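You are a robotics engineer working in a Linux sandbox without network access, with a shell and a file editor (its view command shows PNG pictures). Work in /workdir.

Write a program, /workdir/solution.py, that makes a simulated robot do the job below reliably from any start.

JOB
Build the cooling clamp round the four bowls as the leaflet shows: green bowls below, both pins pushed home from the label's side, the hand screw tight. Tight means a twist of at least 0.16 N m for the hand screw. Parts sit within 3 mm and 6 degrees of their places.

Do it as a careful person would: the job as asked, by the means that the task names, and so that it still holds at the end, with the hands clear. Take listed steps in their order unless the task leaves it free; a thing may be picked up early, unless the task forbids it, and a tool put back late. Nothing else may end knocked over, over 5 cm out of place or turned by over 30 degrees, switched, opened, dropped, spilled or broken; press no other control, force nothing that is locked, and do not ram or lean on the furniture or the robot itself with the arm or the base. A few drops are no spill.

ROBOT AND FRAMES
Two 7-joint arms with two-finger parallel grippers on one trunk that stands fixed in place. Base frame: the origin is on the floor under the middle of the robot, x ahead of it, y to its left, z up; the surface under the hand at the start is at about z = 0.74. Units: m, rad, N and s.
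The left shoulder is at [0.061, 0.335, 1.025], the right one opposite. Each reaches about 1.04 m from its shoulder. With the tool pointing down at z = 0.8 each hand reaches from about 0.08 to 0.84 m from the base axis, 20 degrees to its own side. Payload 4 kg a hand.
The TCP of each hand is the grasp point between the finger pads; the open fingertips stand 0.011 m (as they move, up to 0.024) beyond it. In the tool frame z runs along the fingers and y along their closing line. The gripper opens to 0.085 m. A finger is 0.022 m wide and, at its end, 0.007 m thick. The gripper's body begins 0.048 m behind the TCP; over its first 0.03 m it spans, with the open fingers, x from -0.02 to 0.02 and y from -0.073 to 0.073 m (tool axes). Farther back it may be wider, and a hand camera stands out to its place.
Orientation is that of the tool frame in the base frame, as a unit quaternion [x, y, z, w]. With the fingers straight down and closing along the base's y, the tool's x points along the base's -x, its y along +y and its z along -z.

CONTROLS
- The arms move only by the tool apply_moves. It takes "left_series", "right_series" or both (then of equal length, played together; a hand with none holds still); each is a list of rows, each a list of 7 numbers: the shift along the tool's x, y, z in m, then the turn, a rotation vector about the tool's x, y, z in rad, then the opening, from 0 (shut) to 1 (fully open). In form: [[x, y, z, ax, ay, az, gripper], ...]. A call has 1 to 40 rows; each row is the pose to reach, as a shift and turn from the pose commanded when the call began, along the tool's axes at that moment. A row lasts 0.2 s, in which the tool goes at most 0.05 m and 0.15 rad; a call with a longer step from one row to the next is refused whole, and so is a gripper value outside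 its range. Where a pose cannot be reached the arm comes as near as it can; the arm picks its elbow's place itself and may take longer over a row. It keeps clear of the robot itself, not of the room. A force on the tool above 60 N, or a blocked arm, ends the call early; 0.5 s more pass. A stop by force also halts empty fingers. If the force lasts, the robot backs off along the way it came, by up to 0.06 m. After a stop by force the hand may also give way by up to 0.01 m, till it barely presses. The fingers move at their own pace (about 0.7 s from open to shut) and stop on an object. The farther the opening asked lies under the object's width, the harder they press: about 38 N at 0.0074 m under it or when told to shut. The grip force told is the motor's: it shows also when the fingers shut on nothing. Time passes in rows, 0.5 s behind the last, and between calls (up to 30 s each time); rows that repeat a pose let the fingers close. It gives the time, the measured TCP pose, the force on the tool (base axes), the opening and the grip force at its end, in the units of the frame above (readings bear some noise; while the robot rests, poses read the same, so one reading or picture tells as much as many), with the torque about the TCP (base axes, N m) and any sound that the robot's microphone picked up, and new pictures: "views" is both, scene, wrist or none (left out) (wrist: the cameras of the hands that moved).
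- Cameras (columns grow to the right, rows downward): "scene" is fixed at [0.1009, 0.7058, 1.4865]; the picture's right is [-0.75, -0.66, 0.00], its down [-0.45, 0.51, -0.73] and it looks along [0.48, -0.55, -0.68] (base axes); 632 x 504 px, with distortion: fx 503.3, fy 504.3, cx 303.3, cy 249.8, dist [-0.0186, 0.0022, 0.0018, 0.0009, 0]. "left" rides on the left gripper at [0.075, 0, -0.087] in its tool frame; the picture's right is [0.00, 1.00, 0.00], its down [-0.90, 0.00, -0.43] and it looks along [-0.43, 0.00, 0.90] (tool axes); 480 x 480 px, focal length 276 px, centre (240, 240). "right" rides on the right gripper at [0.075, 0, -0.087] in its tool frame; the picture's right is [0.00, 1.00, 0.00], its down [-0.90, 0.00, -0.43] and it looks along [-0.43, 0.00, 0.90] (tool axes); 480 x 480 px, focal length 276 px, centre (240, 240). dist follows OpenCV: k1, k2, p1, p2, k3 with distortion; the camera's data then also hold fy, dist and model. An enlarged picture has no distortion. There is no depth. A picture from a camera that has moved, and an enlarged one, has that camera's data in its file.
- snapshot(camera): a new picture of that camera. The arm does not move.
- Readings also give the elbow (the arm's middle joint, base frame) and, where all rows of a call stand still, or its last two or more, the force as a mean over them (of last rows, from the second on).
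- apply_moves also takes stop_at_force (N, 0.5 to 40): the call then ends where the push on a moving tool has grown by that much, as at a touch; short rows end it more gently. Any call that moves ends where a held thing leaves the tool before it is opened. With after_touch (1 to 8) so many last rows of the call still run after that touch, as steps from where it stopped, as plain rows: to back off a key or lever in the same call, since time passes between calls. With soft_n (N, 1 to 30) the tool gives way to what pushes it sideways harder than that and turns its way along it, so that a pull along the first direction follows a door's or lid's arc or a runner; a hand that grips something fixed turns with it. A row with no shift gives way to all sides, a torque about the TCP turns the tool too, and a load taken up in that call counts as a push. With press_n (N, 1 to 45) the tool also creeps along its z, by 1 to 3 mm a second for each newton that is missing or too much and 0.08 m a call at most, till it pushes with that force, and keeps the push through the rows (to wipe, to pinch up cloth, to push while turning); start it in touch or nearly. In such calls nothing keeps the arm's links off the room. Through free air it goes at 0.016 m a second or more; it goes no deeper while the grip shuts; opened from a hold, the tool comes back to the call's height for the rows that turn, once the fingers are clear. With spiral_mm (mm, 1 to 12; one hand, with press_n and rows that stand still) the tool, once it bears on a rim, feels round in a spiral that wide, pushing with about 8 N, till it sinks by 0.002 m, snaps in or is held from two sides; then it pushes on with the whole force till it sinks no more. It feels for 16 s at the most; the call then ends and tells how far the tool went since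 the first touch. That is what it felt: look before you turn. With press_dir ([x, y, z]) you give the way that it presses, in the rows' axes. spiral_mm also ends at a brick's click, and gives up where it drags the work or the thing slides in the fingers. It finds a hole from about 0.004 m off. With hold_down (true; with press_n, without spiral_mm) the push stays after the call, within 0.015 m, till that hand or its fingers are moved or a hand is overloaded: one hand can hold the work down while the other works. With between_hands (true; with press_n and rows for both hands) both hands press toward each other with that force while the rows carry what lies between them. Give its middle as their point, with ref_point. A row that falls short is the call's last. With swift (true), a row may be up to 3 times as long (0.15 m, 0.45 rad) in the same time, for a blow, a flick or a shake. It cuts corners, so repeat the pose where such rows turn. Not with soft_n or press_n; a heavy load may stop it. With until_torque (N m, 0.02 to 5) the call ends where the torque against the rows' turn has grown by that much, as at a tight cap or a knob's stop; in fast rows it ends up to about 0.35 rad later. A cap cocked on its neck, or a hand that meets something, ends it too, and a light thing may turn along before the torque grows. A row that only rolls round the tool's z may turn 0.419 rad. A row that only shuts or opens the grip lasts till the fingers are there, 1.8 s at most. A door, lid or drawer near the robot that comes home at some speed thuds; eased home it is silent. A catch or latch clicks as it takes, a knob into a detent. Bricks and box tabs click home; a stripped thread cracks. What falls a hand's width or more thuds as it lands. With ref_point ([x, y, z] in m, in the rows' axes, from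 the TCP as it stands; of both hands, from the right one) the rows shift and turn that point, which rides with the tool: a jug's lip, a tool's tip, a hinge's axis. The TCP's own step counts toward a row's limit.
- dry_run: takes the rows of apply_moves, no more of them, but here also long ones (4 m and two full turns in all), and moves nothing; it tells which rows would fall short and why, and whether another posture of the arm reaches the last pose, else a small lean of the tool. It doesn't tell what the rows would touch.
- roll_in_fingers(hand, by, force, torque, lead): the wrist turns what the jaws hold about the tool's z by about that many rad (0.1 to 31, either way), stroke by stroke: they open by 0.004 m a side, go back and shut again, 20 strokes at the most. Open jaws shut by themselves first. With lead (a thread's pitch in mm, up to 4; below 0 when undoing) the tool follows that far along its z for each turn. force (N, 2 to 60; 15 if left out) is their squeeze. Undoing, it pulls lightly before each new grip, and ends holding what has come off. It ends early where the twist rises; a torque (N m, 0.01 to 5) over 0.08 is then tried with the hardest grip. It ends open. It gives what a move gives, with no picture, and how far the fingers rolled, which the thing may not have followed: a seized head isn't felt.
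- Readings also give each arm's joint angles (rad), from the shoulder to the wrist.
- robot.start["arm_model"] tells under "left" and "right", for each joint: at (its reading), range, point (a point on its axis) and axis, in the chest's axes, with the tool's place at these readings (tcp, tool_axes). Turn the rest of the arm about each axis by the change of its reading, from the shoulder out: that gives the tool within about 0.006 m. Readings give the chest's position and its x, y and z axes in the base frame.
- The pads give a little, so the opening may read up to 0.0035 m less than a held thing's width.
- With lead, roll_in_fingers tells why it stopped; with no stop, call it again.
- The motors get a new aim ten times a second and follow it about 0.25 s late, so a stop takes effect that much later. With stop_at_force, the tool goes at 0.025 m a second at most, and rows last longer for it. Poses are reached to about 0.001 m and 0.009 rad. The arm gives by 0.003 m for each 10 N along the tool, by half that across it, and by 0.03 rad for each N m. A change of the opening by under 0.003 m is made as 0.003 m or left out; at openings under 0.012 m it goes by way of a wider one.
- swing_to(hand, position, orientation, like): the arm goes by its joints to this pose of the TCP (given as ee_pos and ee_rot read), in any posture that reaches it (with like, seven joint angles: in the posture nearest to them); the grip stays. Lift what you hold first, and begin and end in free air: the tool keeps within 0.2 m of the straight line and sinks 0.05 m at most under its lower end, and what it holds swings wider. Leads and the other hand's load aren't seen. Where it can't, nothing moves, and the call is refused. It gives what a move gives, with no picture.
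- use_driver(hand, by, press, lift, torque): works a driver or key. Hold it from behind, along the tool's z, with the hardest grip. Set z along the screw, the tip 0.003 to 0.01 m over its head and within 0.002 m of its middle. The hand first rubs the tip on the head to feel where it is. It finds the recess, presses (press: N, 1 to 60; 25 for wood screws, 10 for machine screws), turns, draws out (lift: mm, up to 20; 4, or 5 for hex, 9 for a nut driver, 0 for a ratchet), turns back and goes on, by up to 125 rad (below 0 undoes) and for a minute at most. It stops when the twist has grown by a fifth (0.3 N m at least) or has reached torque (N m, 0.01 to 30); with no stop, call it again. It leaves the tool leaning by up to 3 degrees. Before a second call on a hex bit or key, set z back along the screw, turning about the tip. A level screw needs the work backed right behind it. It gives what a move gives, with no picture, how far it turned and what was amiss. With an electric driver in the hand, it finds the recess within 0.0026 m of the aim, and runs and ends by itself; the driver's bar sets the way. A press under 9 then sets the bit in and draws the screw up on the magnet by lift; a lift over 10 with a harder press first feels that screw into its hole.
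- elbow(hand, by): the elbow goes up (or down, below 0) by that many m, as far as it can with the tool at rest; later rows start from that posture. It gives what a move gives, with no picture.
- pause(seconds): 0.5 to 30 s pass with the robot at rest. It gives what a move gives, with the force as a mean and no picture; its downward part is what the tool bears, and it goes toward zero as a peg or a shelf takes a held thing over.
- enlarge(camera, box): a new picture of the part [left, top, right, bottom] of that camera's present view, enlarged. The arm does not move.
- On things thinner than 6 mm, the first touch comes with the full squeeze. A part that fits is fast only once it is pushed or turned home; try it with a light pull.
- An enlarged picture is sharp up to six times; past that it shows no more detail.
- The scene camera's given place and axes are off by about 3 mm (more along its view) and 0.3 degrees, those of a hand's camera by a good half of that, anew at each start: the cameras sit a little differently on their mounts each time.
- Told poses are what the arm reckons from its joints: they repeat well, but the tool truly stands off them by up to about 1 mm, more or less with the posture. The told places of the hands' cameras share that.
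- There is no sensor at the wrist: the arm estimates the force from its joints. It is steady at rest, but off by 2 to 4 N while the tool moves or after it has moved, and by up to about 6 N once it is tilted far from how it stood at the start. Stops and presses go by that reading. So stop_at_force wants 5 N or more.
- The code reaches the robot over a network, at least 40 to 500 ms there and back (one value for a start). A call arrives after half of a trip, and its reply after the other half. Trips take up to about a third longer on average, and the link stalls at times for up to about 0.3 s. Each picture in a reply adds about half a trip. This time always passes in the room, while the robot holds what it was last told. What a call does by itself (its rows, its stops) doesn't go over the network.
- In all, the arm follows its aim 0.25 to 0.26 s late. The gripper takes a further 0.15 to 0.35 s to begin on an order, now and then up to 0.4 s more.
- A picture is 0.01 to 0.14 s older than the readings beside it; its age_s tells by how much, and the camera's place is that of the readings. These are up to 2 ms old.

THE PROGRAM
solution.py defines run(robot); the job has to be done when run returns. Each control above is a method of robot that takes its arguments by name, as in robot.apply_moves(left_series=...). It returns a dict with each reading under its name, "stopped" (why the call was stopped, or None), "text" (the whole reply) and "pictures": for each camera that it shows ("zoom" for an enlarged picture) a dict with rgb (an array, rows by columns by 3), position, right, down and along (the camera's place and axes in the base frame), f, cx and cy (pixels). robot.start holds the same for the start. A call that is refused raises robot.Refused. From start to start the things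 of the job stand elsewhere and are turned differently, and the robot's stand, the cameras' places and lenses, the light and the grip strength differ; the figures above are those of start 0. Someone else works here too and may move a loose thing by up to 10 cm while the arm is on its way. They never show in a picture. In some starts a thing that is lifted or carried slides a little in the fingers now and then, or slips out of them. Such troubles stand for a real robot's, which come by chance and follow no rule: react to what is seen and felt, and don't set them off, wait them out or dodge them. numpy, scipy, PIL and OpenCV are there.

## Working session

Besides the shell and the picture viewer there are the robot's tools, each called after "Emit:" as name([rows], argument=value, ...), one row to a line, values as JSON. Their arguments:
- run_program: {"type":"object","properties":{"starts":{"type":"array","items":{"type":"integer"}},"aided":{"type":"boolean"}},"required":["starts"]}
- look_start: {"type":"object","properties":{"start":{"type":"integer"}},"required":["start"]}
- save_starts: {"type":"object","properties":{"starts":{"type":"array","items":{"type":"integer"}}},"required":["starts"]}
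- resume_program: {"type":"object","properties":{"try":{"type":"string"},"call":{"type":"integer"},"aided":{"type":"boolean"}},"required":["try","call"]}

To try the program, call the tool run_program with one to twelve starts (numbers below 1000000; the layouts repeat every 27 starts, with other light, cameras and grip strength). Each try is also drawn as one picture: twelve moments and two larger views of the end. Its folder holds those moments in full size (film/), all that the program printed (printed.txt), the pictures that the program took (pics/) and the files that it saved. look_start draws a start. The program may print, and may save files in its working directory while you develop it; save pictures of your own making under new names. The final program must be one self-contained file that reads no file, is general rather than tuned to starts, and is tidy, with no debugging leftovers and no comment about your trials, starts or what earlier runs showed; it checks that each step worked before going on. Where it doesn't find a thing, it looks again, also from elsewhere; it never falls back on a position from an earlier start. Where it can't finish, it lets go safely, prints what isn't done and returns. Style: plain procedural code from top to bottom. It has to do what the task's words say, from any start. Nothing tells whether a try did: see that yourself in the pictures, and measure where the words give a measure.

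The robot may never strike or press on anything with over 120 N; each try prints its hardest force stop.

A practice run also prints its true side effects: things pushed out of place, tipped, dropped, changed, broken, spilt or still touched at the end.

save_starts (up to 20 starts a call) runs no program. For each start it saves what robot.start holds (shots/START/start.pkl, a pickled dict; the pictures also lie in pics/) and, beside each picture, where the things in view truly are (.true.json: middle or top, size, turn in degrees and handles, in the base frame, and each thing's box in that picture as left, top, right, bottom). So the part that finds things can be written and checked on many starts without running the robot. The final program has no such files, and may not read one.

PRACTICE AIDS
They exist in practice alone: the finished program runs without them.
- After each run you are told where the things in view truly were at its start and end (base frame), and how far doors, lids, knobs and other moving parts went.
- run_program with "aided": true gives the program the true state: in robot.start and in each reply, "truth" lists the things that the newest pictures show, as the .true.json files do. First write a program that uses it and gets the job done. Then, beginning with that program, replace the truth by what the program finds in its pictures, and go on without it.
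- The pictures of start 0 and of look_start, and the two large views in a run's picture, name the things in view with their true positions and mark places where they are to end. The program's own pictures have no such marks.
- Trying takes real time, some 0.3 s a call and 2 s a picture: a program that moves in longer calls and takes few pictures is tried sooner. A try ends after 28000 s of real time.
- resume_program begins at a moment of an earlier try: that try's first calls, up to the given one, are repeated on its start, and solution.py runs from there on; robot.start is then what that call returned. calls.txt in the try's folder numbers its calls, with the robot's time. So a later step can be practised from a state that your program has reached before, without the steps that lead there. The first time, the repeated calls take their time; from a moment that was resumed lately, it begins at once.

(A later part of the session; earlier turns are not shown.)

```bash
cd /workdir; wc -l dev/src/*.py dev/*.py; cat dev/src/a_core.py
```

```text
  266 dev/src/a_core.py
  147 dev/src/b_models.py
   64 dev/src/c_find.py
  293 dev/src/d_motion.py
  225 dev/src/e_stock.py
  513 dev/src/f_steps.py
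   79 dev/debug.py
   15 dev/ed.py
   63 dev/ex_head.py
   19 dev/feas.py
   19 dev/geo.py
   78 dev/lib.py
   75 dev/mock.py
   12 dev/resume.py
   14 dev/show.py
   17 dev/st.py
   25 dev/views.py
 1924 total
"""Builds the cooling clamp: rods, bowls, former, yoke, pins and hand screw, in the leaflet's order."""

import cv2
import numpy as np
from scipy.spatial import ConvexHull
from scipy.spatial.transform import Rotation

X, Y, Z = np.eye(3)

# What the program knows about the robot and the room at the moment.
state = {}


# ---------------------------------------------------------------- geometry

def unit(vector):
    return vector / np.linalg.norm(vector, axis=-1, keepdims=True)


def turn(axis, degrees):
    return Rotation.from_rotvec(np.radians(degrees) * np.asarray(axis, float)).as_matrix()


def heading(degrees):
    return np.array([np.cos(np.radians(degrees)), np.sin(np.radians(degrees)), 0.0])


def bearing(vector):
    return np.degrees(np.arctan2(vector[1], vector[0]))


def wrapped(angle, period=360.0):
    return (angle + period / 2) % period - period / 2


def flat(vector):
    return np.hypot(vector[0], vector[1])


def frame(position, axes=None):
    pose = np.eye(4)
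    pose[:3, 3] = position
    if axes is not None:
        pose[:3, :3] = axes
    return pose


def carry(pose, points):
    return np.asarray(points, float) @ pose[:3, :3].T + pose[:3, 3]


def tilt(pose):
    return np.degrees(np.arccos(np.clip(pose[2, 2], -1, 1)))


def faces_of(solid):
    """The planes round a solid, which is the hull of its points, as rows of an outward normal and an offset."""
    return np.unique(ConvexHull(solid).equations.round(6), axis=0)


# ---------------------------------------------------------------- pictures

def colours(rgb):
    """Brightness, red over green and blue over green, all as logarithms."""
    logs = np.log(np.asarray(rgb, np.float32) + 8)
    return np.dstack([logs.mean(2), logs[..., 0] - logs[..., 1], logs[..., 2] - logs[..., 1]])


def grey_level(rgb):
    """The colour of the plain grey table top, which serves as the white balance."""
    colour = colours(cv2.blur(rgb, (5, 5)))[:260].reshape(-1, 3)
    grey = colour[(np.abs(colour[:, 1]) < 0.12) & (np.abs(colour[:, 2] + 0.06) < 0.15) & (colour[:, 0] > 4.2)]
    return np.median(grey, axis=0) if len(grey) > 500 else np.array([4.9, -0.02, -0.07])


def make_view(picture, grey, eye):
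    """A picture ready for measuring. "cover" holds 1 / depth of whatever is known to block each pixel."""
    return {"colour": colours(picture["rgb"]) - grey.astype(np.float32),
            "cover": np.zeros(picture["rgb"].shape[:2], np.float32),
            "eye": np.array(eye),
            "axes": unit(np.array([picture["right"], picture["down"], picture["along"]], float)),
            "f": picture["f"], "centre": np.array([picture["cx"], picture["cy"]]) - 0.5}


def project(view, points):
    local = (np.asarray(points) - view["eye"]) @ view["axes"].T
    return view["centre"] + view["f"] * local[..., :2] / np.maximum(local[..., 2:], 0.01)


def sample(image, pixels):
    pixels = np.asarray(pixels, np.float32)
    grid = pixels.reshape(-1, pixels.shape[-2], 2)
    values = cv2.remap(image, grid[..., 0], grid[..., 1], cv2.INTER_LINEAR, borderMode=cv2.BORDER_REPLICATE)
    return values.reshape(pixels.shape[:-1] + image.shape[2:])


def nearest(image, pixels):
    column, row = np.moveaxis(np.rint(pixels).astype(int), -1, 0)
    return image[row.clip(0, image.shape[0] - 1), column.clip(0, image.shape[1] - 1)]


def visible(view, points, pixels):
    inside = np.all((pixels > 3) & (pixels < np.array(view["cover"].shape[::-1]) - 4), axis=-1)
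    depth = (points - view["eye"]) @ view["axes"][2]
    return inside & (depth > 0.01) & (nearest(view["cover"], pixels) * (depth - 0.003) < 1)


def pixels_inside(shape, corners):
    """The rows and columns of the pixels within the hull of the corners."""
    hull = cv2.convexHull(np.rint(corners).clip(-20000, 20000).astype(np.int32))
    return np.nonzero(cv2.fillConvexPoly(np.zeros(shape, np.uint8), hull, 1))


def behind(view, solids):
    """The view with these solids added to its cover."""
    cover = view["cover"].copy()
    for solid in solids:
        local = (solid - view["eye"]) @ view["axes"].T
        if np.sum(local[:, 2] > 0.02) > 2:
            rows, columns = pixels_inside(cover.shape, project(view, solid[local[:, 2] > 0.02]))
            rays = np.c_[(np.c_[columns, rows] - view["centre"]) / view["f"], np.ones(len(rows))]
            faces = faces_of(local)
            fronts = faces[faces[:, 3] > 0]
            nearness = (rays @ (fronts[:, :3] / -fronts[:, 3:]).T).min(1, initial=50)
            cover[rows, columns] = np.maximum(cover[rows, columns], nearness)
    return {**view, "cover": cover}


# ---------------------------------------------------------------- fitting outlines to pictures
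# An outline is an array with one row for each point on an edge: the point, the edge's direction, and
# the mix of colours that is stronger on the edge's left than on its right (zero for any contrast).

ANY, DARK, BLACK = (0, 0, 0), (-0.7, 0, 0), (-0.6, -0.5, 0.4)
BLUE, RED, GREEN, YELLOW = (0, -0.7, 0.7), (0, 1, 0), (0, -0.8, -0.3), (0, 0, -0.8)
PALE, PALE_ON_BLUE, BRASS_ON_RED = (0.3, -0.7, 0.7), (0.4, 0.6, 0), (0.2, -0.6, -0.6)


def edge(start, end, mix, count):
    start, end = np.asarray(start, float), np.asarray(end, float)
    points = start + np.linspace(0.08, 0.92, count)[:, None] * (end - start)
    return np.hstack([points, np.tile([*unit(end - start), *mix], (count, 1))])


def loop(points, mix):
    """A closed curve that runs anticlockwise as seen from above."""
    directions = unit(np.roll(points, -1, 0) - np.roll(points, 1, 0))
    return np.hstack([points, directions, np.tile(mix, (len(points), 1))])


def circle(centre, radius, mix, count):
    angles = np.arange(count) * 2 * np.pi / count
    return loop(centre + np.reshape(radius, (-1, 1)) * np.c_[np.cos(angles), np.sin(angles), 0 * angles], mix)


def rectangle(centre, half_x, half_y, mix, step):
    c = np.add(centre, np.array([[1, -1, 0], [1, 1, 0], [-1, 1, 0], [-1, -1, 0]]) * [half_x, half_y, 0])
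    return np.vstack([edge(c[i - 1], c[i], mix, 2 + int(flat(c[i] - c[i - 1]) / step)) for i in range(4)])


def prism_ends(eye, section, bottom, top):
    """The stretches of an upright prism's two end faces that bound it as the eye sees it."""
    front = np.sum((eye - section[:, :3]) * np.cross(section[:, 3:6], Z), axis=1) > 0
    ends = []
    for height, face_shows in ((top, eye[2] > top), (bottom, eye[2] < bottom)):
        rows = section[front != face_shows].copy()
        rows[:, 2] = height
        rows[:, 3:6] *= 1 if eye[2] > height else -1
        ends.append(rows)
    return np.vstack(ends)


def cylinder_sides(eye, radius, bottom, top, mix, count):
    """The two sides of a cylinder round the z axis as the eye sees them."""
    toward = unit(eye * [1, 1, 0] + 1e-9)
    sine = min(radius / (flat(eye) + 1e-9), 0.99)
    right = radius * (sine * toward + np.sqrt(1 - sine ** 2) * np.cross(Z, toward))
    left = 2 * radius * sine * toward - right
    return np.vstack([edge(bottom * Z + right, top * Z + right, mix, count),
                      edge(top * Z + left, bottom * Z + left, mix, count)])


def edge_profiles(view, pixels, normals, mixes, reach):
    """For each point of an outline, the contrast at the steps of a line across it."""
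    step = max(reach / 16, 0.5)
    colour = cv2.GaussianBlur(view["colour"], (0, 0), max(0.7, 0.7 * step))
    steps = np.arange(-18, 19) * step
    along = normals[:, ::-1] * [1, -1] * max(step, 1.0)
    across = pixels[:, None] + steps[:, None] * normals[:, None]
    lines = np.mean([sample(colour, across + k * along[:, None]) for k in (-2, -1, 0, 1, 2)], axis=0)
    drop = lines[:, :-4] + lines[:, 1:-3] - lines[:, 3:-1] - lines[:, 4:]
    contrast = np.where(mixes.any(1)[:, None], np.einsum("ntc,nc->nt", drop, mixes).clip(0),
                        np.linalg.norm(drop * [0.7, 1, 1], axis=2))
    return contrast / 2, step


def nudged(pose, moves):
    """The pose after a shift (first three numbers) and a turn about its origin (last three)."""
    return frame(pose[:3, 3] + moves[:3], Rotation.from_rotvec(moves[3:]).as_matrix() @ pose[:3, :3])


def freedoms(shifts, turns=()):
    """The ways in which a pose may be wrong: shifts in m and turns in degrees, each as a vector."""
    return np.array([[*s, 0, 0, 0] for s in shifts] + [[0, 0, 0, *np.radians(t)] for t in turns])


def edge_evidence(views, outline, pose, ways, spread):
    """Contrast profiles across the outline, and how many steps each way of moving shifts each point."""
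    profiles, slopes, sizes = [], [], []
    for view in views:
        rows = outline(carry(np.linalg.inv(pose), view["eye"]))
        points = carry(pose, rows[:, :3])
        pixels = project(view, points)
        seen = visible(view, points, pixels)
        if seen.sum() < 4:
            continue
        rows, points, pixels = rows[seen], points[seen], pixels[seen]
        directions = unit(project(view, points + 1e-4 * rows[:, 3:6] @ pose[:3, :3].T) - pixels)
        normals = directions[:, ::-1] * [-1, 1]
        moved = [project(view, carry(nudged(pose, 0.01 * way), rows[:, :3])) for way in ways]
        slope = np.einsum("wnc,nc->nw", 100 * (moved - pixels), normals)
        reach = np.clip(1.3 * np.percentile(np.linalg.norm(slope * spread, axis=1), 85), 5, 120)
        contrast, step = edge_profiles(view, pixels, normals, rows[:, 6:], reach)
        profiles.append(contrast)
        slopes.append(slope / step)
        sizes.append(step * np.linalg.norm(points - view["eye"], axis=1) / view["f"])
    if sum(map(len, profiles)) < 12:
        return None
    return np.vstack(profiles), np.vstack(slopes), np.concatenate(sizes)


def fit(views, outline, pose, ways, faint=0.06, slack=0.0006):
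    """Moves a part's outline onto the edges in the views.

    Gives the pose, and the share of the outline in sight that lies within `slack` of an edge
    with more than the contrast `faint`.
    """
    dice = np.random.default_rng(0)
    total = np.zeros(len(ways))
    support = 0.0
    for spread in (1.0, 0.4, 0.15, 0.0, 0.0):
        evidence = edge_evidence(views, outline, pose, ways, spread)
        if evidence is None:
            return pose, 0.0
        contrast, slopes, sizes = evidence
        rows = np.arange(len(contrast))
        move = np.zeros(len(ways))
        if spread:
            merit = np.pad(contrast / (contrast + 0.5 * contrast.max(1, keepdims=True) + 2 * faint), ((0, 0), (1, 1)))
            for width in spread * np.array([0.6, 0.3, 0.12, 0.05]):
                trials = move + np.vstack([np.zeros(len(ways)), dice.normal(0, width, (700, len(ways)))])
                places = np.clip(np.rint(trials @ slopes.T + 17), 0, 34).astype(int)
                move = trials[np.argmax(merit[rows, places].mean(1) - 0.01 * ((total + trials) ** 2).sum(1))]
        else:
            peak = np.argmax(contrast * np.exp(-0.5 * ((np.arange(33) - 16) / 4.0) ** 2), axis=1).clip(1, 31)
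            before, top, after = (contrast[rows, peak + k] for k in (-1, 0, 1))
            offsets = peak - 16 + (0.5 * (after - before) / np.maximum(2 * top - before - after, 1e-6)).clip(-1, 1)
            clear = (top > faint) * top / (top + 2 * faint)
            allowed = np.maximum(2.5, slack / sizes)
            for _ in range(6):
                misses = offsets - slopes @ move
                weighted = slopes.T * clear * np.clip(1 - (misses / (1.5 * allowed)) ** 2, 0, 1) ** 2 / allowed ** 2
                move = np.linalg.solve(weighted @ slopes + np.eye(len(ways)), weighted @ offsets - total)
            support = np.mean((top > faint) & (np.abs(misses) < allowed))
        pose = nudged(pose, move @ ways)
        total += move
    return pose, support
```

```bash
cd /workdir; cat dev/src/b_models.py
```

```text
# ---------------------------------------------------------------- outlines of the parts

SOCKETS = np.array([[1, -1, 0], [1, 1, 0], [-1, 1, 0], [-1, -1, 0]]) * 0.0515
POSTS = np.array([[0, -0.102, 0], [0, 0.102, 0]])


def pads_outline(eye):
    """The open finger pads in the tool's frame."""
    edges = []
    for side in (1, -1):
        shape = [((0.011, 0.0490, 0.0076), (0.011, 0.0435, 0.0076)),
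                 ((0.007, 0.0423, 0.0098), (-0.007, 0.0423, 0.0098)),
                 ((-0.011, 0.0429, 0.006), (-0.011, 0.0429, -0.022)),
                 ((0.011, 0.0442, 0.007), (0.011, 0.0442, -0.025)),
                 ((0.011, 0.0494, 0.007), (0.011, 0.0494, -0.025)),
                 ((0.011, 0.0495, -0.0265), (0.011, 0.0445, -0.0265))]
        edges += [edge(np.multiply(a, (1, side, 1)), np.multiply(b, (1, side, 1)), ANY, 10) for a, b in shape]
    return np.vstack(edges)


def base_outline(eye):
    """Origin: the middle of the plate's top. The label is on the side of -x."""
    edges = [prism_ends(eye, rectangle(0 * Z, 0.0716, 0.1215, BLUE, 0.007), -0.010, -0.0006),
             rectangle((-0.0609, 0, -0.0003), 0.0072, 0.0351, PALE_ON_BLUE, 0.007)]
    edges += [circle(socket + 0.0228 * Z, 0.005, DARK, 10) for socket in SOCKETS]
    edges += [rectangle(post + 0.1155 * Z, 0.0078, 0.0078, ANY, 0.0045) for post in POSTS]
    return np.vstack(edges)


def rod_outline(eye):
    """Origin: the middle of the lower end."""
    return np.vstack([cylinder_sides(eye, 0.005, 0.001, 0.074, ANY, 16),
                      prism_ends(eye, circle(0 * Z, 0.0047, ANY, 24), 0.0004, 0.0746)])


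def standing_rod_outline(eye):
    """A rod in its holder."""
    return np.vstack([cylinder_sides(eye, 0.005, 0.03, 0.074, ANY, 5), circle(0.0745 * Z, 0.0048, PALE, 20),
                      circle(0.0247 * Z, 0.013, ANY, 16)])


def green_outline(eye):
    """Origin: the middle of the rim."""
    return circle(0 * Z, 0.0656, GREEN, 72)


def gold_outline(eye):
    return circle(0 * Z, 0.0656, YELLOW, 72)


def former_outline(eye):
    """Origin: the middle of the knob's top."""
    return np.vstack([circle(-0.027 * Z, 0.0516, ANY, 56), circle(0 * Z, 0.0167, ANY, 24)])


def yoke_outline(eye):
    """Origin: the middle of the top face, with y along the bar."""
    edges = [prism_ends(eye, rectangle(0 * Z, 0.0159, 0.1196, RED, 0.0065), -0.0138, -0.0003),
             circle(0 * Z, 0.0112, BRASS_ON_RED, 20)]
    return np.vstack(edges + [rectangle(post, 0.0087, 0.0087, ANY, 0.005) for post in POSTS])


def pin_outline(eye):
    """Origin: where the shaft leaves the head. The tip is on the side of -z."""
    return np.vstack([prism_ends(eye, circle(0 * Z, 0.0062, YELLOW, 20), 0.0002, 0.0168),
                      cylinder_sides(eye, 0.0064, 0, 0.016, YELLOW, 6),
                      cylinder_sides(eye, 0.003, -0.045, -0.004, ANY, 10),
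                      prism_ends(eye, circle(0 * Z, 0.0011, ANY, 10), -0.0499, -0.049)[5:]])


def screw_outline(eye):
    """Origin: the middle of the knob's top, with a lobe along x."""
    lobes = 0.0185 + 0.00136 * np.cos(np.arange(72) * np.pi / 6)
    return prism_ends(eye, circle(0 * Z, lobes, BLACK, 72), -0.0123, -0.0013)


def fallen_screw_outline(eye):
    """A screw on its side, whose lobes may point any way."""
    return np.vstack([prism_ends(eye, circle(0 * Z, 0.0186, BLACK, 28), -0.0123, -0.0013),
                      cylinder_sides(eye, 0.0186, -0.0123, -0.0013, BLACK, 3),
                      cylinder_sides(eye, 0.004, -0.041, -0.026, ANY, 6)])


# ---------------------------------------------------------------- the room that the parts take up

def drum(radius, bottom, top, centre=0 * Z, top_radius=None):
    return np.vstack([circle(centre + bottom * Z, radius, ANY, 16),
                      circle(centre + top * Z, top_radius or radius, ANY, 16)])[:, :3]


def block(low, high):
    return np.array(np.meshgrid(*zip(low, high))).reshape(3, -1).T


BOWL_SOLID = [drum(0.039, -0.033, 0.001, top_radius=0.068)]
SOLIDS = {
    "base": [block((-0.072, -0.122, -0.01), (0.072, 0.122, 0))]
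            + [block(post - (0.012, 0.012, 0), post + (0.012, 0.012, 0.082)) for post in POSTS]
            + [block(post + (-0.008, -0.008, 0.082), post + (0.008, 0.008, 0.116)) for post in POSTS]
            + [drum(0.011, 0, 0.024, socket) for socket in SOCKETS],
    "rod": [drum(0.0055, 0, 0.075)],
    "green bowl": BOWL_SOLID,
    "gold bowl": BOWL_SOLID,
    "former": [drum(0.036, -0.056, -0.027, top_radius=0.053), drum(0.0185, -0.027, 0)],
    "yoke": [block((-0.016, y, -0.014), (0.016, y + 0.04, 0)) for y in np.arange(-0.12, 0.1, 0.04)],
    "pin": [drum(0.007, 0, 0.018), drum(0.0035, -0.05, 0)],
    "screw": [drum(0.02, -0.014, 0), drum(0.0045, -0.042, -0.014)],
}


# The board, and the room behind it that is left to the leaflet, as they lie round the base at first.
SURROUNDINGS = [block((-0.09, -0.45, -0.03), (0.24, 0.45, -0.01))] + [
    block((0.247 + 0.045 * i, -0.24, -0.03), (0.44, 0.24, 0.063 + 0.09 * i)) for i in range(3)]
HOLDERS = {"rod": drum(0.013, 0, 0.025), "screw": drum(0.011, 0, 0.02),
           "pin": block((-0.012, -0.008, 0), (0.012, 0.008, 0.015))}


def solids_of(kind, pose):
    return [carry(pose, points) for points in SOLIDS[kind]]


def middle_of(kind, pose):
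    return np.vstack(solids_of(kind, pose)).mean(0)


def fingertip(gap):
    """How far the fingertips stand beyond the TCP."""
    return 0.0235 - 0.0125 * (gap / 0.085) ** 1.7


def finger_solids(gap):
    """The fingers and the palm in the tool's frame."""
    inner, tip = gap / 2, fingertip(gap)
    pad = block((-0.0115, inner, tip - 0.038), (0.0115, inner + 0.0075, tip))
    back = np.vstack([block((-0.008, inner + 0.005, tip - 0.014), (0.008, inner + 0.014, tip - 0.008)),
                      block((-0.014, inner, tip - 0.052), (0.014, inner + 0.022, tip - 0.036))])
    links = np.vstack([block((-0.02, inner, tip - 0.05), (0.02, inner + 0.033, tip - 0.047)),
                       block((-0.02, 0.005, -0.075), (0.02, 0.064 + 0.11 * gap, -0.06))])
    palm = block((-0.02, -0.03, -0.075), (0.02, 0.03, -0.048))
    return [part * [1, side, 1] for part in (pad, back, links) for side in (1, -1)] + [palm]


def hand_solids(gap):
    """The gripper with its camera and the wrist."""
    return finger_solids(gap) + [block((0.03, -0.046, -0.125), (0.098, 0.046, -0.083)), drum(0.046, -0.2, -0.085)]
```

```bash
cd /workdir; cat dev/src/c_find.py
```

```text
# ---------------------------------------------------------------- finding parts in a view

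# For each kind of part: its outline, a point on it, the colour that shows there (limits for brightness,
# red over green and blue over green), the faintest edge that counts, and how true the outline is (m).
LOOKS = {
    "base": (base_outline, (0, 0.09, 0), ((-2, 1), (-1, -0.17), (-0.08, 1)), 0.08, 0.0006),
    "rod": (rod_outline, (0, 0, 0.073), ((-1.2, 2), (-0.2, 0.15), (-0.28, 0.2)), 0.04, 0.0005),
    "green bowl": (green_outline, (0, 0, -0.01), ((-3, 2), (-2, -0.1), (-2, -0.1)), 0.1, 0.0014),
    "gold bowl": (gold_outline, (0, 0, -0.01), ((-3, 2), (0, 0.4), (-2, -0.42)), 0.08, 0.0014),
    "former": (former_outline, (0, 0, 0), ((-1.2, 0.5), (0.12, 0.45), (-0.62, -0.18)), 0.025, 0.0008),
    "yoke": (yoke_outline, (0, 0.05, 0), ((-2, 1), (0.55, 3), (-0.4, 1)), 0.1, 0.0006),
    "pin": (pin_outline, (0, 0, 0.009), ((-1, 1), (0.05, 0.45), (-3, -0.75)), 0.05, 0.0005),
    "screw": (screw_outline, (0, 0, -0.003), ((-3, -0.65), (-0.13, 0.13), (-0.17, 0.17)), 0.1, 0.0007),
}


def has_colour(view, kind, points):
    pixels = project(view, points)
    low, high = np.transpose(LOOKS[kind][2])
    colour = nearest(cv2.blur(view["colour"], (3, 3)), pixels)
    return visible(view, points, pixels) & np.all((colour > low) & (colour < high), axis=-1)


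def scan(view, kind, outline, rests):
    """Slides the part over the work area in each of its resting poses and gives the best matches."""
    colour = cv2.GaussianBlur(view["colour"], (0, 0), 1.2)
    slope_x, slope_y = (cv2.Sobel(colour, cv2.CV_32F, dx, 1 - dx) / 2 for dx in (1, 0))
    step = 0.002 if kind in ("rod", "pin", "screw", "former") else 0.004
    grid = np.array(np.meshgrid(np.arange(*state["area"][0], step), np.arange(*state["area"][1], step), 0))
    grid = grid.reshape(3, -1).T
    faint = LOOKS[kind][3]
    matches = []
    for rest in rests:
        shifts = grid[has_colour(view, kind, grid + carry(rest, LOOKS[kind][1]))]
        tiles = np.floor(shifts[:, 0] / 0.04) * 1000 + np.floor(shifts[:, 1] / 0.04)
        for tile in np.unique(tiles):
            here = shifts[tiles == tile]
            pose = frame(here.mean(0)) @ rest
            rows = outline(carry(np.linalg.inv(pose), view["eye"]))
            rows = rows[::1 + len(rows) // 70]
            middle = carry(pose, rows[:, :3])
            along = unit(project(view, middle + 1e-4 * rows[:, 3:6] @ pose[:3, :3].T) - project(view, middle))
            points = here[:, None] + carry(rest, rows[:, :3])
            pixels = project(view, points)
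            dx, dy = nearest(slope_x, pixels), nearest(slope_y, pixels)
            across, lengthwise = dx * along[:, 1:] - dy * along[:, :1], dx * along[:, :1] + dy * along[:, 1:]
            mixes = rows[:, 6:]
            contrast = np.where(mixes.any(1), (across * mixes).sum(2) - np.abs((lengthwise * mixes).sum(2)),
                                np.linalg.norm(across, axis=2) - 1.5 * np.linalg.norm(lengthwise, axis=2)).clip(0)
            seen = visible(view, points, pixels)
            score = (seen * contrast / (contrast + faint)).sum(1) / np.maximum(seen.sum(1), 0.7 * len(rows))
            matches.append((score.max(), frame(here[score.argmax()]) @ rest))
    best = []
    for score, pose in sorted(matches, key=lambda match: -match[0]):
        middle = middle_of(kind, pose)
        if score > 0.2 and len(best) < 8 and all(flat(middle - other) > 0.02 for other, _, _ in best):
            best.append((middle, score, pose))
    return [(score, pose) for _, score, pose in best]


def fit_part(views, kind, pose, ways, outline=None):
    return fit(views, outline or LOOKS[kind][0], pose, ways, *LOOKS[kind][3:])
```

```bash
cd /workdir; cat dev/src/d_motion.py
```

```text
# ---------------------------------------------------------------- readings and cameras

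HANDS = ("left", "right")
SIDE = {"left": 1, "right": -1}


def other(hand):
    return HANDS[hand == "left"]


def command(name, **arguments):
    try:
        reply = getattr(state["robot"], name)(**arguments)
    except state["robot"].Refused as refusal:
        raise RuntimeError(f"the robot refused a move ({refusal})") from None
    state["reading"].update(reply)
    return reply


def tool_pose(hand):
    reading = state["reading"]
    return frame(reading[hand + "_ee_pos"], Rotation.from_quat(reading[hand + "_ee_rot"]).as_matrix())


def finger_gap(hand):
    return state["reading"][hand + "_finger_gap"]


def force_on(hand):
    return np.array(state["reading"][hand + "_ft_force"])


def hand_view(hand, picture):
    camera, tool = state["camera"][hand], tool_pose(hand)
    view = make_view(picture, camera["grey"], carry(tool, camera["eye"]))
    return behind(view, [carry(tool, points) for points in finger_solids(finger_gap(hand))])


def calibrate_camera(hand, picture):
    """Finds where the camera really sits on the hand from where it sees the open finger pads."""
    tool, grey = tool_pose(hand), grey_level(picture["rgb"])
    view = make_view(picture, grey, picture["position"])
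    seen, support = fit([view], pads_outline, tool, freedoms(0.005 * np.eye(3), [0.5 * view["axes"][2]]))
    shift = tool[:3, 3] - seen[:3, 3] if support > 0.75 else 0
    state["camera"][hand] = {"grey": grey, "f": view["f"], "centre": view["centre"],
                             "eye": carry(np.linalg.inv(tool), view["eye"] + shift),
                             "axes": view["axes"] @ tool[:3, :3]}
    return support > 0.75


def look(hand, points=None, margin=0.01):
    """A new view from the hand's camera, enlarged round the points if any are given."""
    if points is None:
        return hand_view(hand, command("snapshot", camera=hand)["pictures"][hand])
    camera = state["camera"][hand]
    local = carry(np.linalg.inv(tool_pose(hand)), np.vstack(points))
    pixels = project(camera, local).clip(0, 480)
    border = margin * camera["f"] / np.linalg.norm(local - camera["eye"], axis=1).min()
    size = int(np.clip(np.ptp(pixels, axis=0).max() + 2 * border, 80, 480))
    left, top = (int(np.clip(c - size / 2, 0, 480 - size)) for c in (pixels.min(0) + pixels.max(0)) / 2)
    reply = command("enlarge", camera=hand, box=[left, top, left + size, top + size])
    return hand_view(hand, reply["pictures"]["zoom"])


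# ---------------------------------------------------------------- moving the arms

def tool_axes(yaw, pitch=0.0, roll=0.0):
    """Fingers straight down, then rolled, pitched so that they point ahead, and turned by the yaw."""
    return turn(Z, yaw) @ turn(Y, -pitch) @ turn(X, roll) @ np.diag([-1.0, 1.0, -1.0])


def lean_and_yaw(hand, pose):
    """Splits the tool's orientation into a lean and a yaw within the range of that hand's wrist."""
    lean = np.cross(-Z, pose[:3, 2])
    lean *= np.arccos(np.clip(-pose[2, 2], -1, 1)) / (np.linalg.norm(lean) + 1e-9)
    upright = Rotation.from_rotvec(-lean).apply(-pose[:3, 0])
    return lean, wrapped(bearing(upright) - 110 * SIDE[hand]) + 110 * SIDE[hand]


def between(hand, start, end, share):
    (lean_a, yaw_a), (lean_b, yaw_b) = lean_and_yaw(hand, start), lean_and_yaw(hand, end)
    axes = Rotation.from_rotvec(lean_a + share * (lean_b - lean_a)).as_matrix()
    return frame(start[:3, 3] + share * (end[:3, 3] - start[:3, 3]), axes @ tool_axes(yaw_a + share * (yaw_b - yaw_a)))


def line(hand, start, end, step, turn_step=7.0):
    """Poses along the straight way from start to end, without the start."""
    (lean_a, yaw_a), (lean_b, yaw_b) = lean_and_yaw(hand, start), lean_and_yaw(hand, end)
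    angle = abs(yaw_b - yaw_a) + np.degrees(np.linalg.norm(lean_b - lean_a))
    count = 1 + int(max(np.linalg.norm(end[:3, 3] - start[:3, 3]) / step, angle / turn_step))
    return [between(hand, start, end, (i + 1) / count) for i in range(count)]


def rows_for(hand, poses):
    back = np.linalg.inv(tool_pose(hand))
    return [[*move[:3, 3], *Rotation.from_matrix(move[:3, :3]).as_rotvec(), state["opening"][hand]]
            for move in (back @ pose for pose in poses)]


def glide(hand, *poses, step=0.035, **options):
    """Moves in straight lines through the poses. Gives the reason if the robot stopped on the way."""
    path = [tool_pose(hand)]
    for pose in poses:
        path += line(hand, path[-1], pose, step)
    size = 24 if step > 0.01 else 36
    for first in range(1, len(path), size):
        stretch = path[first:first + size]
        stretch = (line(hand, tool_pose(hand), stretch[0], max(step, 0.02)) + stretch[1:])[:39]
        stopped = command("apply_moves", **{hand + "_series": rows_for(hand, stretch + stretch[-1:])}, **options)["stopped"]
        if stopped:
            return stopped
    return None


def is_at(hand, pose, distance, degrees):
    miss = np.linalg.inv(tool_pose(hand)) @ pose
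    return np.linalg.norm(miss[:3, 3]) < distance and np.degrees(Rotation.from_matrix(miss[:3, :3]).magnitude()) < degrees


def settle(hand, pose):
    """Goes to a pose nearby, and corrects once more if the arm ends up beside it."""
    for _ in range(2):
        glide(hand, pose, step=0.012)
        check_load(hand)
        if is_at(hand, pose, 0.0006, 0.35):
            break


def raised(pose, height):
    return frame(height * Z) @ pose


def set_gap(hand, gap):
    state["opening"][hand] = float(np.clip(gap / 0.085, 0, 1))
    command("apply_moves", **{hand + "_series": [[0.0] * 6 + [state["opening"][hand]]] * 4})


def from_shoulder(hand, pose):
    """The vector from the shoulder to the middle of the wrist."""
    return carry(pose, (0, 0, -0.3095)) - state["shoulder"][hand]


def strain(hand, pose):
    """A cost that grows toward the ends of the arm's reach and of the wrist's turn; infinite beyond them."""
    arm = from_shoulder(hand, pose)
    length = np.linalg.norm(arm)
    yaw = SIDE[hand] * (lean_and_yaw(hand, pose)[1] - np.clip(bearing(arm), -50, 50))
    if not 0.275 < length < 0.728 or not -35 < yaw < 270:
        return np.inf
    return max(0, length - 0.66) / 0.03 + max(0, 0.36 - length) / 0.04 + max(0, -10 - yaw) / 15


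def within_reach(hand, pose):
    """The pose, shifted as little as needed to lie well inside the arm's reach."""
    arm = from_shoulder(hand, pose)
    near, far = (np.sqrt(max(length ** 2 - arm[2] ** 2, 0)) for length in (0.31, 0.725))
    return frame((np.clip(flat(arm), near, far) - flat(arm)) * unit(arm * [1, 1, 0])) @ pose


# ---------------------------------------------------------------- keeping clear of things

CELL, CORNER = 0.002, np.array([0.1, -0.75])


def built_solids(kinds):
    return [points for kind, place in state["built"] if kind in kinds for points in solids_of(kind, state["base"] @ place)]


def obstacles(without=None):
    """The solids of everything known on the table, but for one loose thing and the bowls that a former sits in."""
    if state["base"] is None:
        return []
    kinds = [kind for kind in SOLIDS if not ("bowl" in kind and without and without["kind"] == "former")]
    loose = [solid for thing in state["things"] if thing is not without
             for solid in solids_of(thing["kind"], thing["pose"])]
    return state["surroundings"] + solids_of("base", state["base"]) + built_solids(kinds) + loose


def behind_obstacles(view, without=None):
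    """The view with the obstacles in its cover, other than the flat ones that parts may lie on."""
    return behind(view, [solid for solid in obstacles(without) if solid[:, 2].max() > state["board"] + 0.012])


def clearance(walls, points):
    """How far the points stay from the walls, up to 0.012 m; below zero where they enter one."""
    least = 0.012
    for low, high, faces in walls:
        near = points[np.all((points > low - 0.012) & (points < high + 0.012), axis=1)]
        least = (near @ faces[:, :3].T + faces[:, 3]).max(1).min(initial=least)
    return least


def depth_in(heights, points):
    """How far the lowest of the points lies under the height map."""
    return np.max(nearest(heights, (points[:, :2] - CORNER) / CELL) - points[:, 2])


def hand_points(gap, load=()):
    """Points all over the hand and the solids that it carries, in the tool's frame."""
    shares = np.linspace(0, 1, 5)[:, None, None, None]
    points = np.vstack([(solid[:, None] * shares + solid[None, ::2] * (1 - shares)).reshape(-1, 3)
                        for solid in hand_solids(gap) + list(load)])
    return np.unique(np.round(points / 0.001), axis=0) * 0.001


def wrist_bent_back(hand):
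    return state["reading"][hand + "_joint angles"][5] < 0


def untangle(hand):
    """Goes up into free air and swings the arm back into its usual posture."""
    here, height = tool_pose(hand), state["board"] + 0.27
    glide(hand, within_reach(hand, raised(here, max(0.01, height - here[2, 3]))))
    goal = within_reach(hand, frame((0.48, here[1, 3], height + 0.03), tool_axes(60 * SIDE[hand])))
    command("swing_to", hand=hand, position=list(goal[:3, 3]), like=state["posture"][hand],
            orientation=list(Rotation.from_matrix(goal[:3, :3]).as_quat()))


def best_option(options, gap, solids, approach=0.0, rise=0.06):
    """Picks from (cost, hand, tool pose) one that the arm reaches with room all round the hand.

    The hand also needs room to come along its fingers by `approach`, and to go straight up by `rise`.
    Heights count four times, as a few millimetres are room enough over a top.
    """
    table = block((0, -1, 0), (1.2, 1, state["board"] - 0.012))
    solids = [(solid - 0.003 * Z) * [1, 1, 4] for solid in solids + [table]]
    walls = [(solid.min(0), solid.max(0), faces_of(solid)) for solid in solids]
    top = max(solid[:, 2].max() for solid in solids) + 0.012
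    points, shares = hand_points(gap), np.linspace(0, 1, 4)[:, None]
    ranked = []
    for cost, hand, pose in options:
        cost += max(strain(hand, pose), strain(hand, raised(pose @ frame(-approach * Z), 0.02)))
        if np.isfinite(cost):
            shifts = np.unique(np.vstack([-approach * shares * pose[:3, 2], rise * shares * Z]), axis=0)
            swept = (carry(pose, points) + shifts[:, None]).reshape(-1, 3) * [1, 1, 4]
            room = clearance(walls, swept[swept[:, 2] < top])
            cost += np.interp(room, (-0.002, 0.002, 0.004, 0.008, 0.012), (12, 7, 4, 1.2, 0))
            if room > -0.002:
                ranked.append((cost + state["whim"] * state["dice"].random(), hand, pose))
    for _, hand, pose in sorted(ranked, key=lambda option: option[0])[:8]:
        if not state["load"][other(hand)]:
            park(other(hand))
        way = [within_reach(hand, raised(p, 0.06)) for p in line(hand, tool_pose(hand), pose, 0.15, 40)] + [pose]
        if "short" not in command("dry_run", **{hand + "_series": rows_for(hand, way)})["text"]:
            return hand, pose
    raise RuntimeError("no hand gets there")


def free_heights():
    """A map of how high the hand has to be over each spot to pass well clear of everything."""
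    heights = np.full((850, 500), state["board"] + 0.02, np.float32)
    for solid in obstacles():
        spots = pixels_inside(heights.shape, (solid[:, :2] - CORNER) / CELL)
        heights[spots] = np.maximum(heights[spots], solid[:, 2].max())
    return cv2.dilate(heights, cv2.getStructuringElement(cv2.MORPH_ELLIPSE, (19, 19))) + 0.012


def loaded_hand_points(hand):
    load = state["load"][hand]
    return hand_points(max(finger_gap(hand), 0.085 * state["opening"][hand]),
                       solids_of(load["kind"], load["pose"]) if load else ())


def with_room(hand, pose):
    """The pose, raised as far as needed to be well clear of everything."""
    return raised(pose, max(0, depth_in(free_heights(), carry(pose, loaded_hand_points(hand))) - 0.006))


def travel(hand, goal):
    """Goes up as far as the things on the way need, across, and down to the goal."""
    for attempt in range(2):
        if attempt or wrist_bent_back(hand) and goal[2, 2] < -0.85:
            untangle(hand)
        points, heights, start = loaded_hand_points(hand), free_heights(), tool_pose(hand)
        way = [start] + [within_reach(hand, pose) for pose in line(hand, start, goal, 0.012, 3)[:-1]] + [goal]
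        needed = np.array([pose[2, 3] + depth_in(heights, carry(pose, points)) for pose in way])
        cruise = np.minimum(np.maximum.accumulate(needed), np.maximum.accumulate(needed[::-1])[::-1])
        cruise = cv2.dilate(cruise[None], np.ones((1, 7)))[0]
        way = [within_reach(hand, raised(pose, max(0, height - pose[2, 3]))) for pose, height in zip(way, cruise)]
        glide(hand, *way[:-1:2], way[-1], goal, step=0.026 if state["load"][hand] else 0.035)
        check_load(hand)
        if is_at(hand, goal, 0.012, 5):
            return
    raise RuntimeError(f"the {hand} hand did not get where it was sent")


def park(hand):
    """Takes the hand up and to its own side, out of the other one's way."""
    middle = 0.0 if state["base"] is None else state["base"][1, 3]
    if SIDE[hand] * (tool_pose(hand)[1, 3] - middle) < 0.25 or tool_pose(hand)[2, 3] < state["board"] + 0.2:
        travel(hand, frame((0.52, middle + 0.38 * SIDE[hand], state["board"] + 0.28), tool_axes(45 * SIDE[hand])))
```

```bash
cd /workdir; cat dev/src/e_stock.py
```

```text
# ---------------------------------------------------------------- keeping track of the loose parts
# A thing is a part that is not built in: its kind, its pose and the outline by which it is known.

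COUNT = {"rod": 4, "green bowl": 2, "gold bowl": 2, "former": 1, "yoke": 1, "pin": 2, "screw": 1}
GOOD_FIT = 0.7


def spun(height, axes, first, last, step):
    return [frame(height * Z, turn(Z, angle) @ axes) for angle in np.arange(first, last, step)]


def resting_ways(kind):
    """How a part may be at rest: (outline, poses), first as it is laid out and then as it may have fallen."""
    board, upright, outline = state["board"], np.eye(3), LOOKS[kind][0]
    if kind == "rod":
        return [(standing_rod_outline, [frame(board * Z)]), (outline, spun(board + 0.01, turn(Y, -90), 0, 180, 4))]
    if kind == "former":
        return [(outline, [frame((board + 0.056) * Z)]), (outline, [frame((board + z) * Z) for z in (0.07, 0.085, 0.1)])]
    if kind == "yoke":
        return [(outline, spun(board + 0.014, upright, -90, 90, 3)),
                (outline, [pose for z in (0.04, 0.07, 0.1, 0.13) for pose in spun(board + z, upright, -90, 90, 5)])]
    if kind == "pin":
        return [(outline, spun(board + 0.014, turn(Y, -90), -24, 25, 12)),
                (outline, spun(board + 0.01, turn(Y, -88), 0, 360, 8))]
    if kind == "screw":
        return [(outline, spun(board + 0.046, upright, 0, 60, 15)),
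                (fallen_screw_outline, spun(board + 0.022, turn(Y, -63), 0, 360, 12))]
    leaning = [pose for z, lean in ((0.032, 16), (0.05, 20), (0.065, 35), (0.085, 25), (0.11, 25))
               for pose in spun(board + z, turn(Y, lean), 0, 360, 45)]
    return [(outline, [frame((board + 0.0325) * Z)]), (outline, leaning)]


def loose_ways(thing, eye, reach, rough):
    """The ways in which a thing may be off its supposed pose, as judged from this eye."""
    kind, pose = thing["kind"], thing["pose"]
    depth, lean = (1.5 * reach, 7) if "bowl" in kind else (0.7 * reach, 1.5)
    if rough:
        depth, lean = 0.012, 10
    axis = pose[:3, 2]
    if abs(axis[2]) < 0.7:
        turns = [6 * Z, lean * unit(np.cross(axis, Z))]
    else:
        turns = [lean * X, lean * Y] + {"yoke": [3 * axis], "screw": [10 * axis]}.get(kind, [])
    ways = freedoms([reach * X, reach * Y, depth * unit(pose[:3, 3] - eye)], turns)
    ways[:, :3] += np.cross(ways[:, 3:], pose[:3, 3] - middle_of(kind, pose)) * (kind in ("rod", "pin"))
    return ways


def missing(kind):
    placed = sum(name == kind for name, _ in state["built"])
    return COUNT[kind] - placed - sum(thing["kind"] == kind for thing in state["things"])


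def forget(thing):
    state["things"] = [t for t in state["things"] if t is not thing]


def already_known(thing):
    """Whether a thing that was just found is one of the parts that are known to be there."""
    kind = thing["kind"]
    poses = [t["pose"] for t in state["things"] if t["kind"] == kind and t is not thing]
    poses += [state["base"] @ place for name, place in state["built"] if name == kind]
    gaps = [middle_of(kind, thing["pose"]) - middle_of(kind, pose) for pose in poses]
    return any(flat(gap) < 0.01 and gap[2] < (0.0022 if "bowl" in kind else 0.02) for gap in gaps)


def in_sight(view, thing):
    """The share of a thing's outline that the view can show."""
    pose = thing["pose"]
    points = carry(pose, thing["outline"](carry(np.linalg.inv(pose), view["eye"]))[:, :3])
    return visible(view, points, project(view, points)).mean()


def measure(views, thing, reach, needed=GOOD_FIT, rough=False, keep=True):
    """Fits a thing to the views and takes its pose from them. Tells whether it is there."""
    views = [behind(view, obstacles(thing)) for view in views]
    found = dict(thing)
    for _ in range(1 + rough):
        ways = loose_ways(found, views[-1]["eye"], reach, rough)
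        found["pose"], support = fit_part(views, thing["kind"], found["pose"], ways, thing["outline"])
    if support < needed or in_sight(views[-1], found) < 0.35:
        return False
    if keep:
        thing["pose"] = found["pose"]
    return True


def look_at(hand, thing, margin=0.012):
    return look(hand, solids_of(thing["kind"], thing["pose"]), margin)


def go_to_see(hand, thing, height, slants, last_eye=None):
    """Takes the camera to a place above a thing from which little of it is hidden, other than the last eye's."""
    camera, middle = state["camera"][hand], middle_of(thing["kind"], thing["pose"])
    options = []
    for slant in slants:
        for yaw in range(-135, 136, 30):
            eye = middle + height * (Z - np.tan(np.radians(slant)) * heading(yaw))
            pose = frame(eye, tool_axes(yaw, slant - 12)) @ frame(-camera["eye"])
            view = {**camera, "eye": eye, "axes": camera["axes"] @ pose[:3, :3].T,
                    "cover": np.zeros((480, 480), np.float32)}
            cost = abs(yaw - lean_and_yaw(hand, tool_pose(hand))[1]) / 90
            cost += 6 * (1 - in_sight(behind(view, obstacles(thing)), thing))
            if last_eye is not None:
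                cost += 15 * max(0, 0.45 - np.linalg.norm(unit(eye - middle) - unit(last_eye - middle)))
            options.append((cost, hand, pose))
    state["opening"][hand] = 1.0
    travel(hand, best_option(options, 0.085, obstacles(), state["board"])[1])


def survey(hand, thing):
    """Measures a thing that may lie anyhow, from two sides. Tells whether it is there."""
    views = []
    for _ in range(2):
        go_to_see(hand, thing, 0.25, (0, 15, 28), views[0]["eye"] if views else None)
        views.append(look_at(hand, thing, 0.025))
        if not measure(views, thing, 0.005, GOOD_FIT - 0.1, rough=True):
            return False
    return True


def take_stock(hand, kinds, fallen=False):
    """Forgets the things that have left their places in the hand's view, and looks there for missing ones."""
    view = look(hand)
    kinds = list(kinds)
    for thing in list(state["things"]):
        if in_sight(behind(view, obstacles(thing)), thing) > 0.8 and not measure([view], thing, 0.003, keep=False) \
                and not measure([look_at(hand, thing)], thing, 0.004):
            forget(thing)
            kinds.append(thing["kind"])
    news = []
    for kind in (kind for kind in COUNT if kind in kinds):
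        for outline, rests in resting_ways(kind)[:1 + (fallen or "bowl" in kind)]:
            known = behind(view, obstacles() + [carry(state["base"], LABEL)])
            for score, pose in scan(known, kind, outline, rests) if missing(kind) else ():
                thing = {"kind": kind, "outline": outline, "pose": pose}
                rough = fallen or "bowl" in kind
                if missing(kind) and score > 0.4 and measure([view], thing, 0.004, GOOD_FIT - 0.12, rough) \
                        and not already_known(thing) and measure([look_at(hand, thing)], thing, 0.003, rough=rough):
                    state["things"].append(thing)
                    news.append(thing)
    return view, news


def lookouts():
    """Hands and poses from which the cameras, between them, see the whole work area."""
    middle = state["base"][:3, 3] if state["base"] is not None else np.array([0.55, 0.08, 0])
    stands = [("right", 0.05, -0.27), ("left", 0.02, 0.0), ("left", 0.05, 0.34), ("left", 0.05, 0.47),
              ("right", 0.05, -0.41), ("right", 0.02, -0.17), ("left", 0.02, 0.2), ("right", 0.02, -0.02),
              ("right", -0.1, -0.28), ("right", -0.1, -0.08), ("left", -0.1, 0.1), ("left", -0.1, 0.38),
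              ("right", 0.14, -0.12), ("left", 0.14, 0.14)]
    return [(hand, within_reach(hand, frame((middle[0] + x, middle[1] + y, state["board"] + 0.3),
                                            tool_axes(90 * SIDE[hand])))) for hand, x, y in stands]


def go_to_lookout(hand, pose):
    park(other(hand))
    state["opening"][hand] = 1.0
    travel(hand, pose)


def search(kind, place):
    """A loose part of this kind: one that was just lost if it turns up, else the nearest to the base."""
    lost = state["lost"].pop(kind, None)
    known = [thing["pose"][:3, 3] for thing in state["things"] if thing["kind"] == kind]
    spot = lost if lost is not None else min(known, key=lambda p: flat(p - state["base"][:3, 3]), default=None)
    stands = lookouts()
    if spot is not None:
        stands.sort(key=lambda stand: flat((stand[1][:3, 3] - spot) * [0.5, 1, 0] - 0.03 * SIDE[stand[0]] * Y))
    for number, (hand, pose) in enumerate(stands):
        go_to_lookout(hand, pose)
        view, news = take_stock(hand, [kind], fallen=True)
        if lost is not None and missing(kind) and number in (1, 4):
            news.append({"kind": kind, "outline": LOOKS[kind][0], "pose": state["base"] @ place})
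            state["things"].append(news[-1])
        for thing in news:
            if not survey(hand, thing) or already_known(thing):
                forget(thing)
            elif thing["kind"] == kind:
                return thing
        if lost is None or number > 3 or not missing(kind):
            things = [thing for thing in state["things"] if thing["kind"] == kind and in_sight(view, thing) > 0.7]
            for thing in sorted(things, key=lambda t: flat(t["pose"][:3, 3] - state["base"][:3, 3])):
                if measure([look_at(hand, thing)], thing, 0.004):
                    return thing
    raise RuntimeError(f"no loose {kind} can be found")


# ---------------------------------------------------------------- keeping track of the base

def fit_base(views, pose, reach):
    blocking = solids_of("base", pose)[1:5] + [points for kind, place in state["built"]
                                               for points in solids_of(kind, pose @ place)]
    views = [behind(view, blocking) for view in views]
    return fit_part(views, "base", pose, freedoms([reach * X, reach * Y, 0.3 * reach * Z], [400 * reach * Z]))


def find_base(view):
    """Looks for the base anywhere in the view. Tells whether it is there."""
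    for _, pose in scan(view, "base", base_outline, spun(state["board"] + 0.01, np.eye(3), -45, 46, 3))[:3]:
        pose, support = fit_base([view], pose, 0.005)
        if support > GOOD_FIT and in_sight(view, {"outline": base_outline, "pose": pose}) > 0.5:
            state["base"] = pose
            return True
    return False


def search_base():
    stands = lookouts()
    for hand, pose in stands[1:2] + stands[5:] + stands[:5]:
        if not state["load"][hand]:
            go_to_lookout(hand, pose)
            if find_base(look(hand)):
                return
    raise RuntimeError("the base cannot be found")


def update_base(view):
    """Takes the base's pose from the view, and tells whether that shows it where it was."""
    pose, support = fit_base([view], state["base"], 0.004)
    if support > GOOD_FIT - 0.1:
        state["base"] = pose
    return support > GOOD_FIT - 0.1
```

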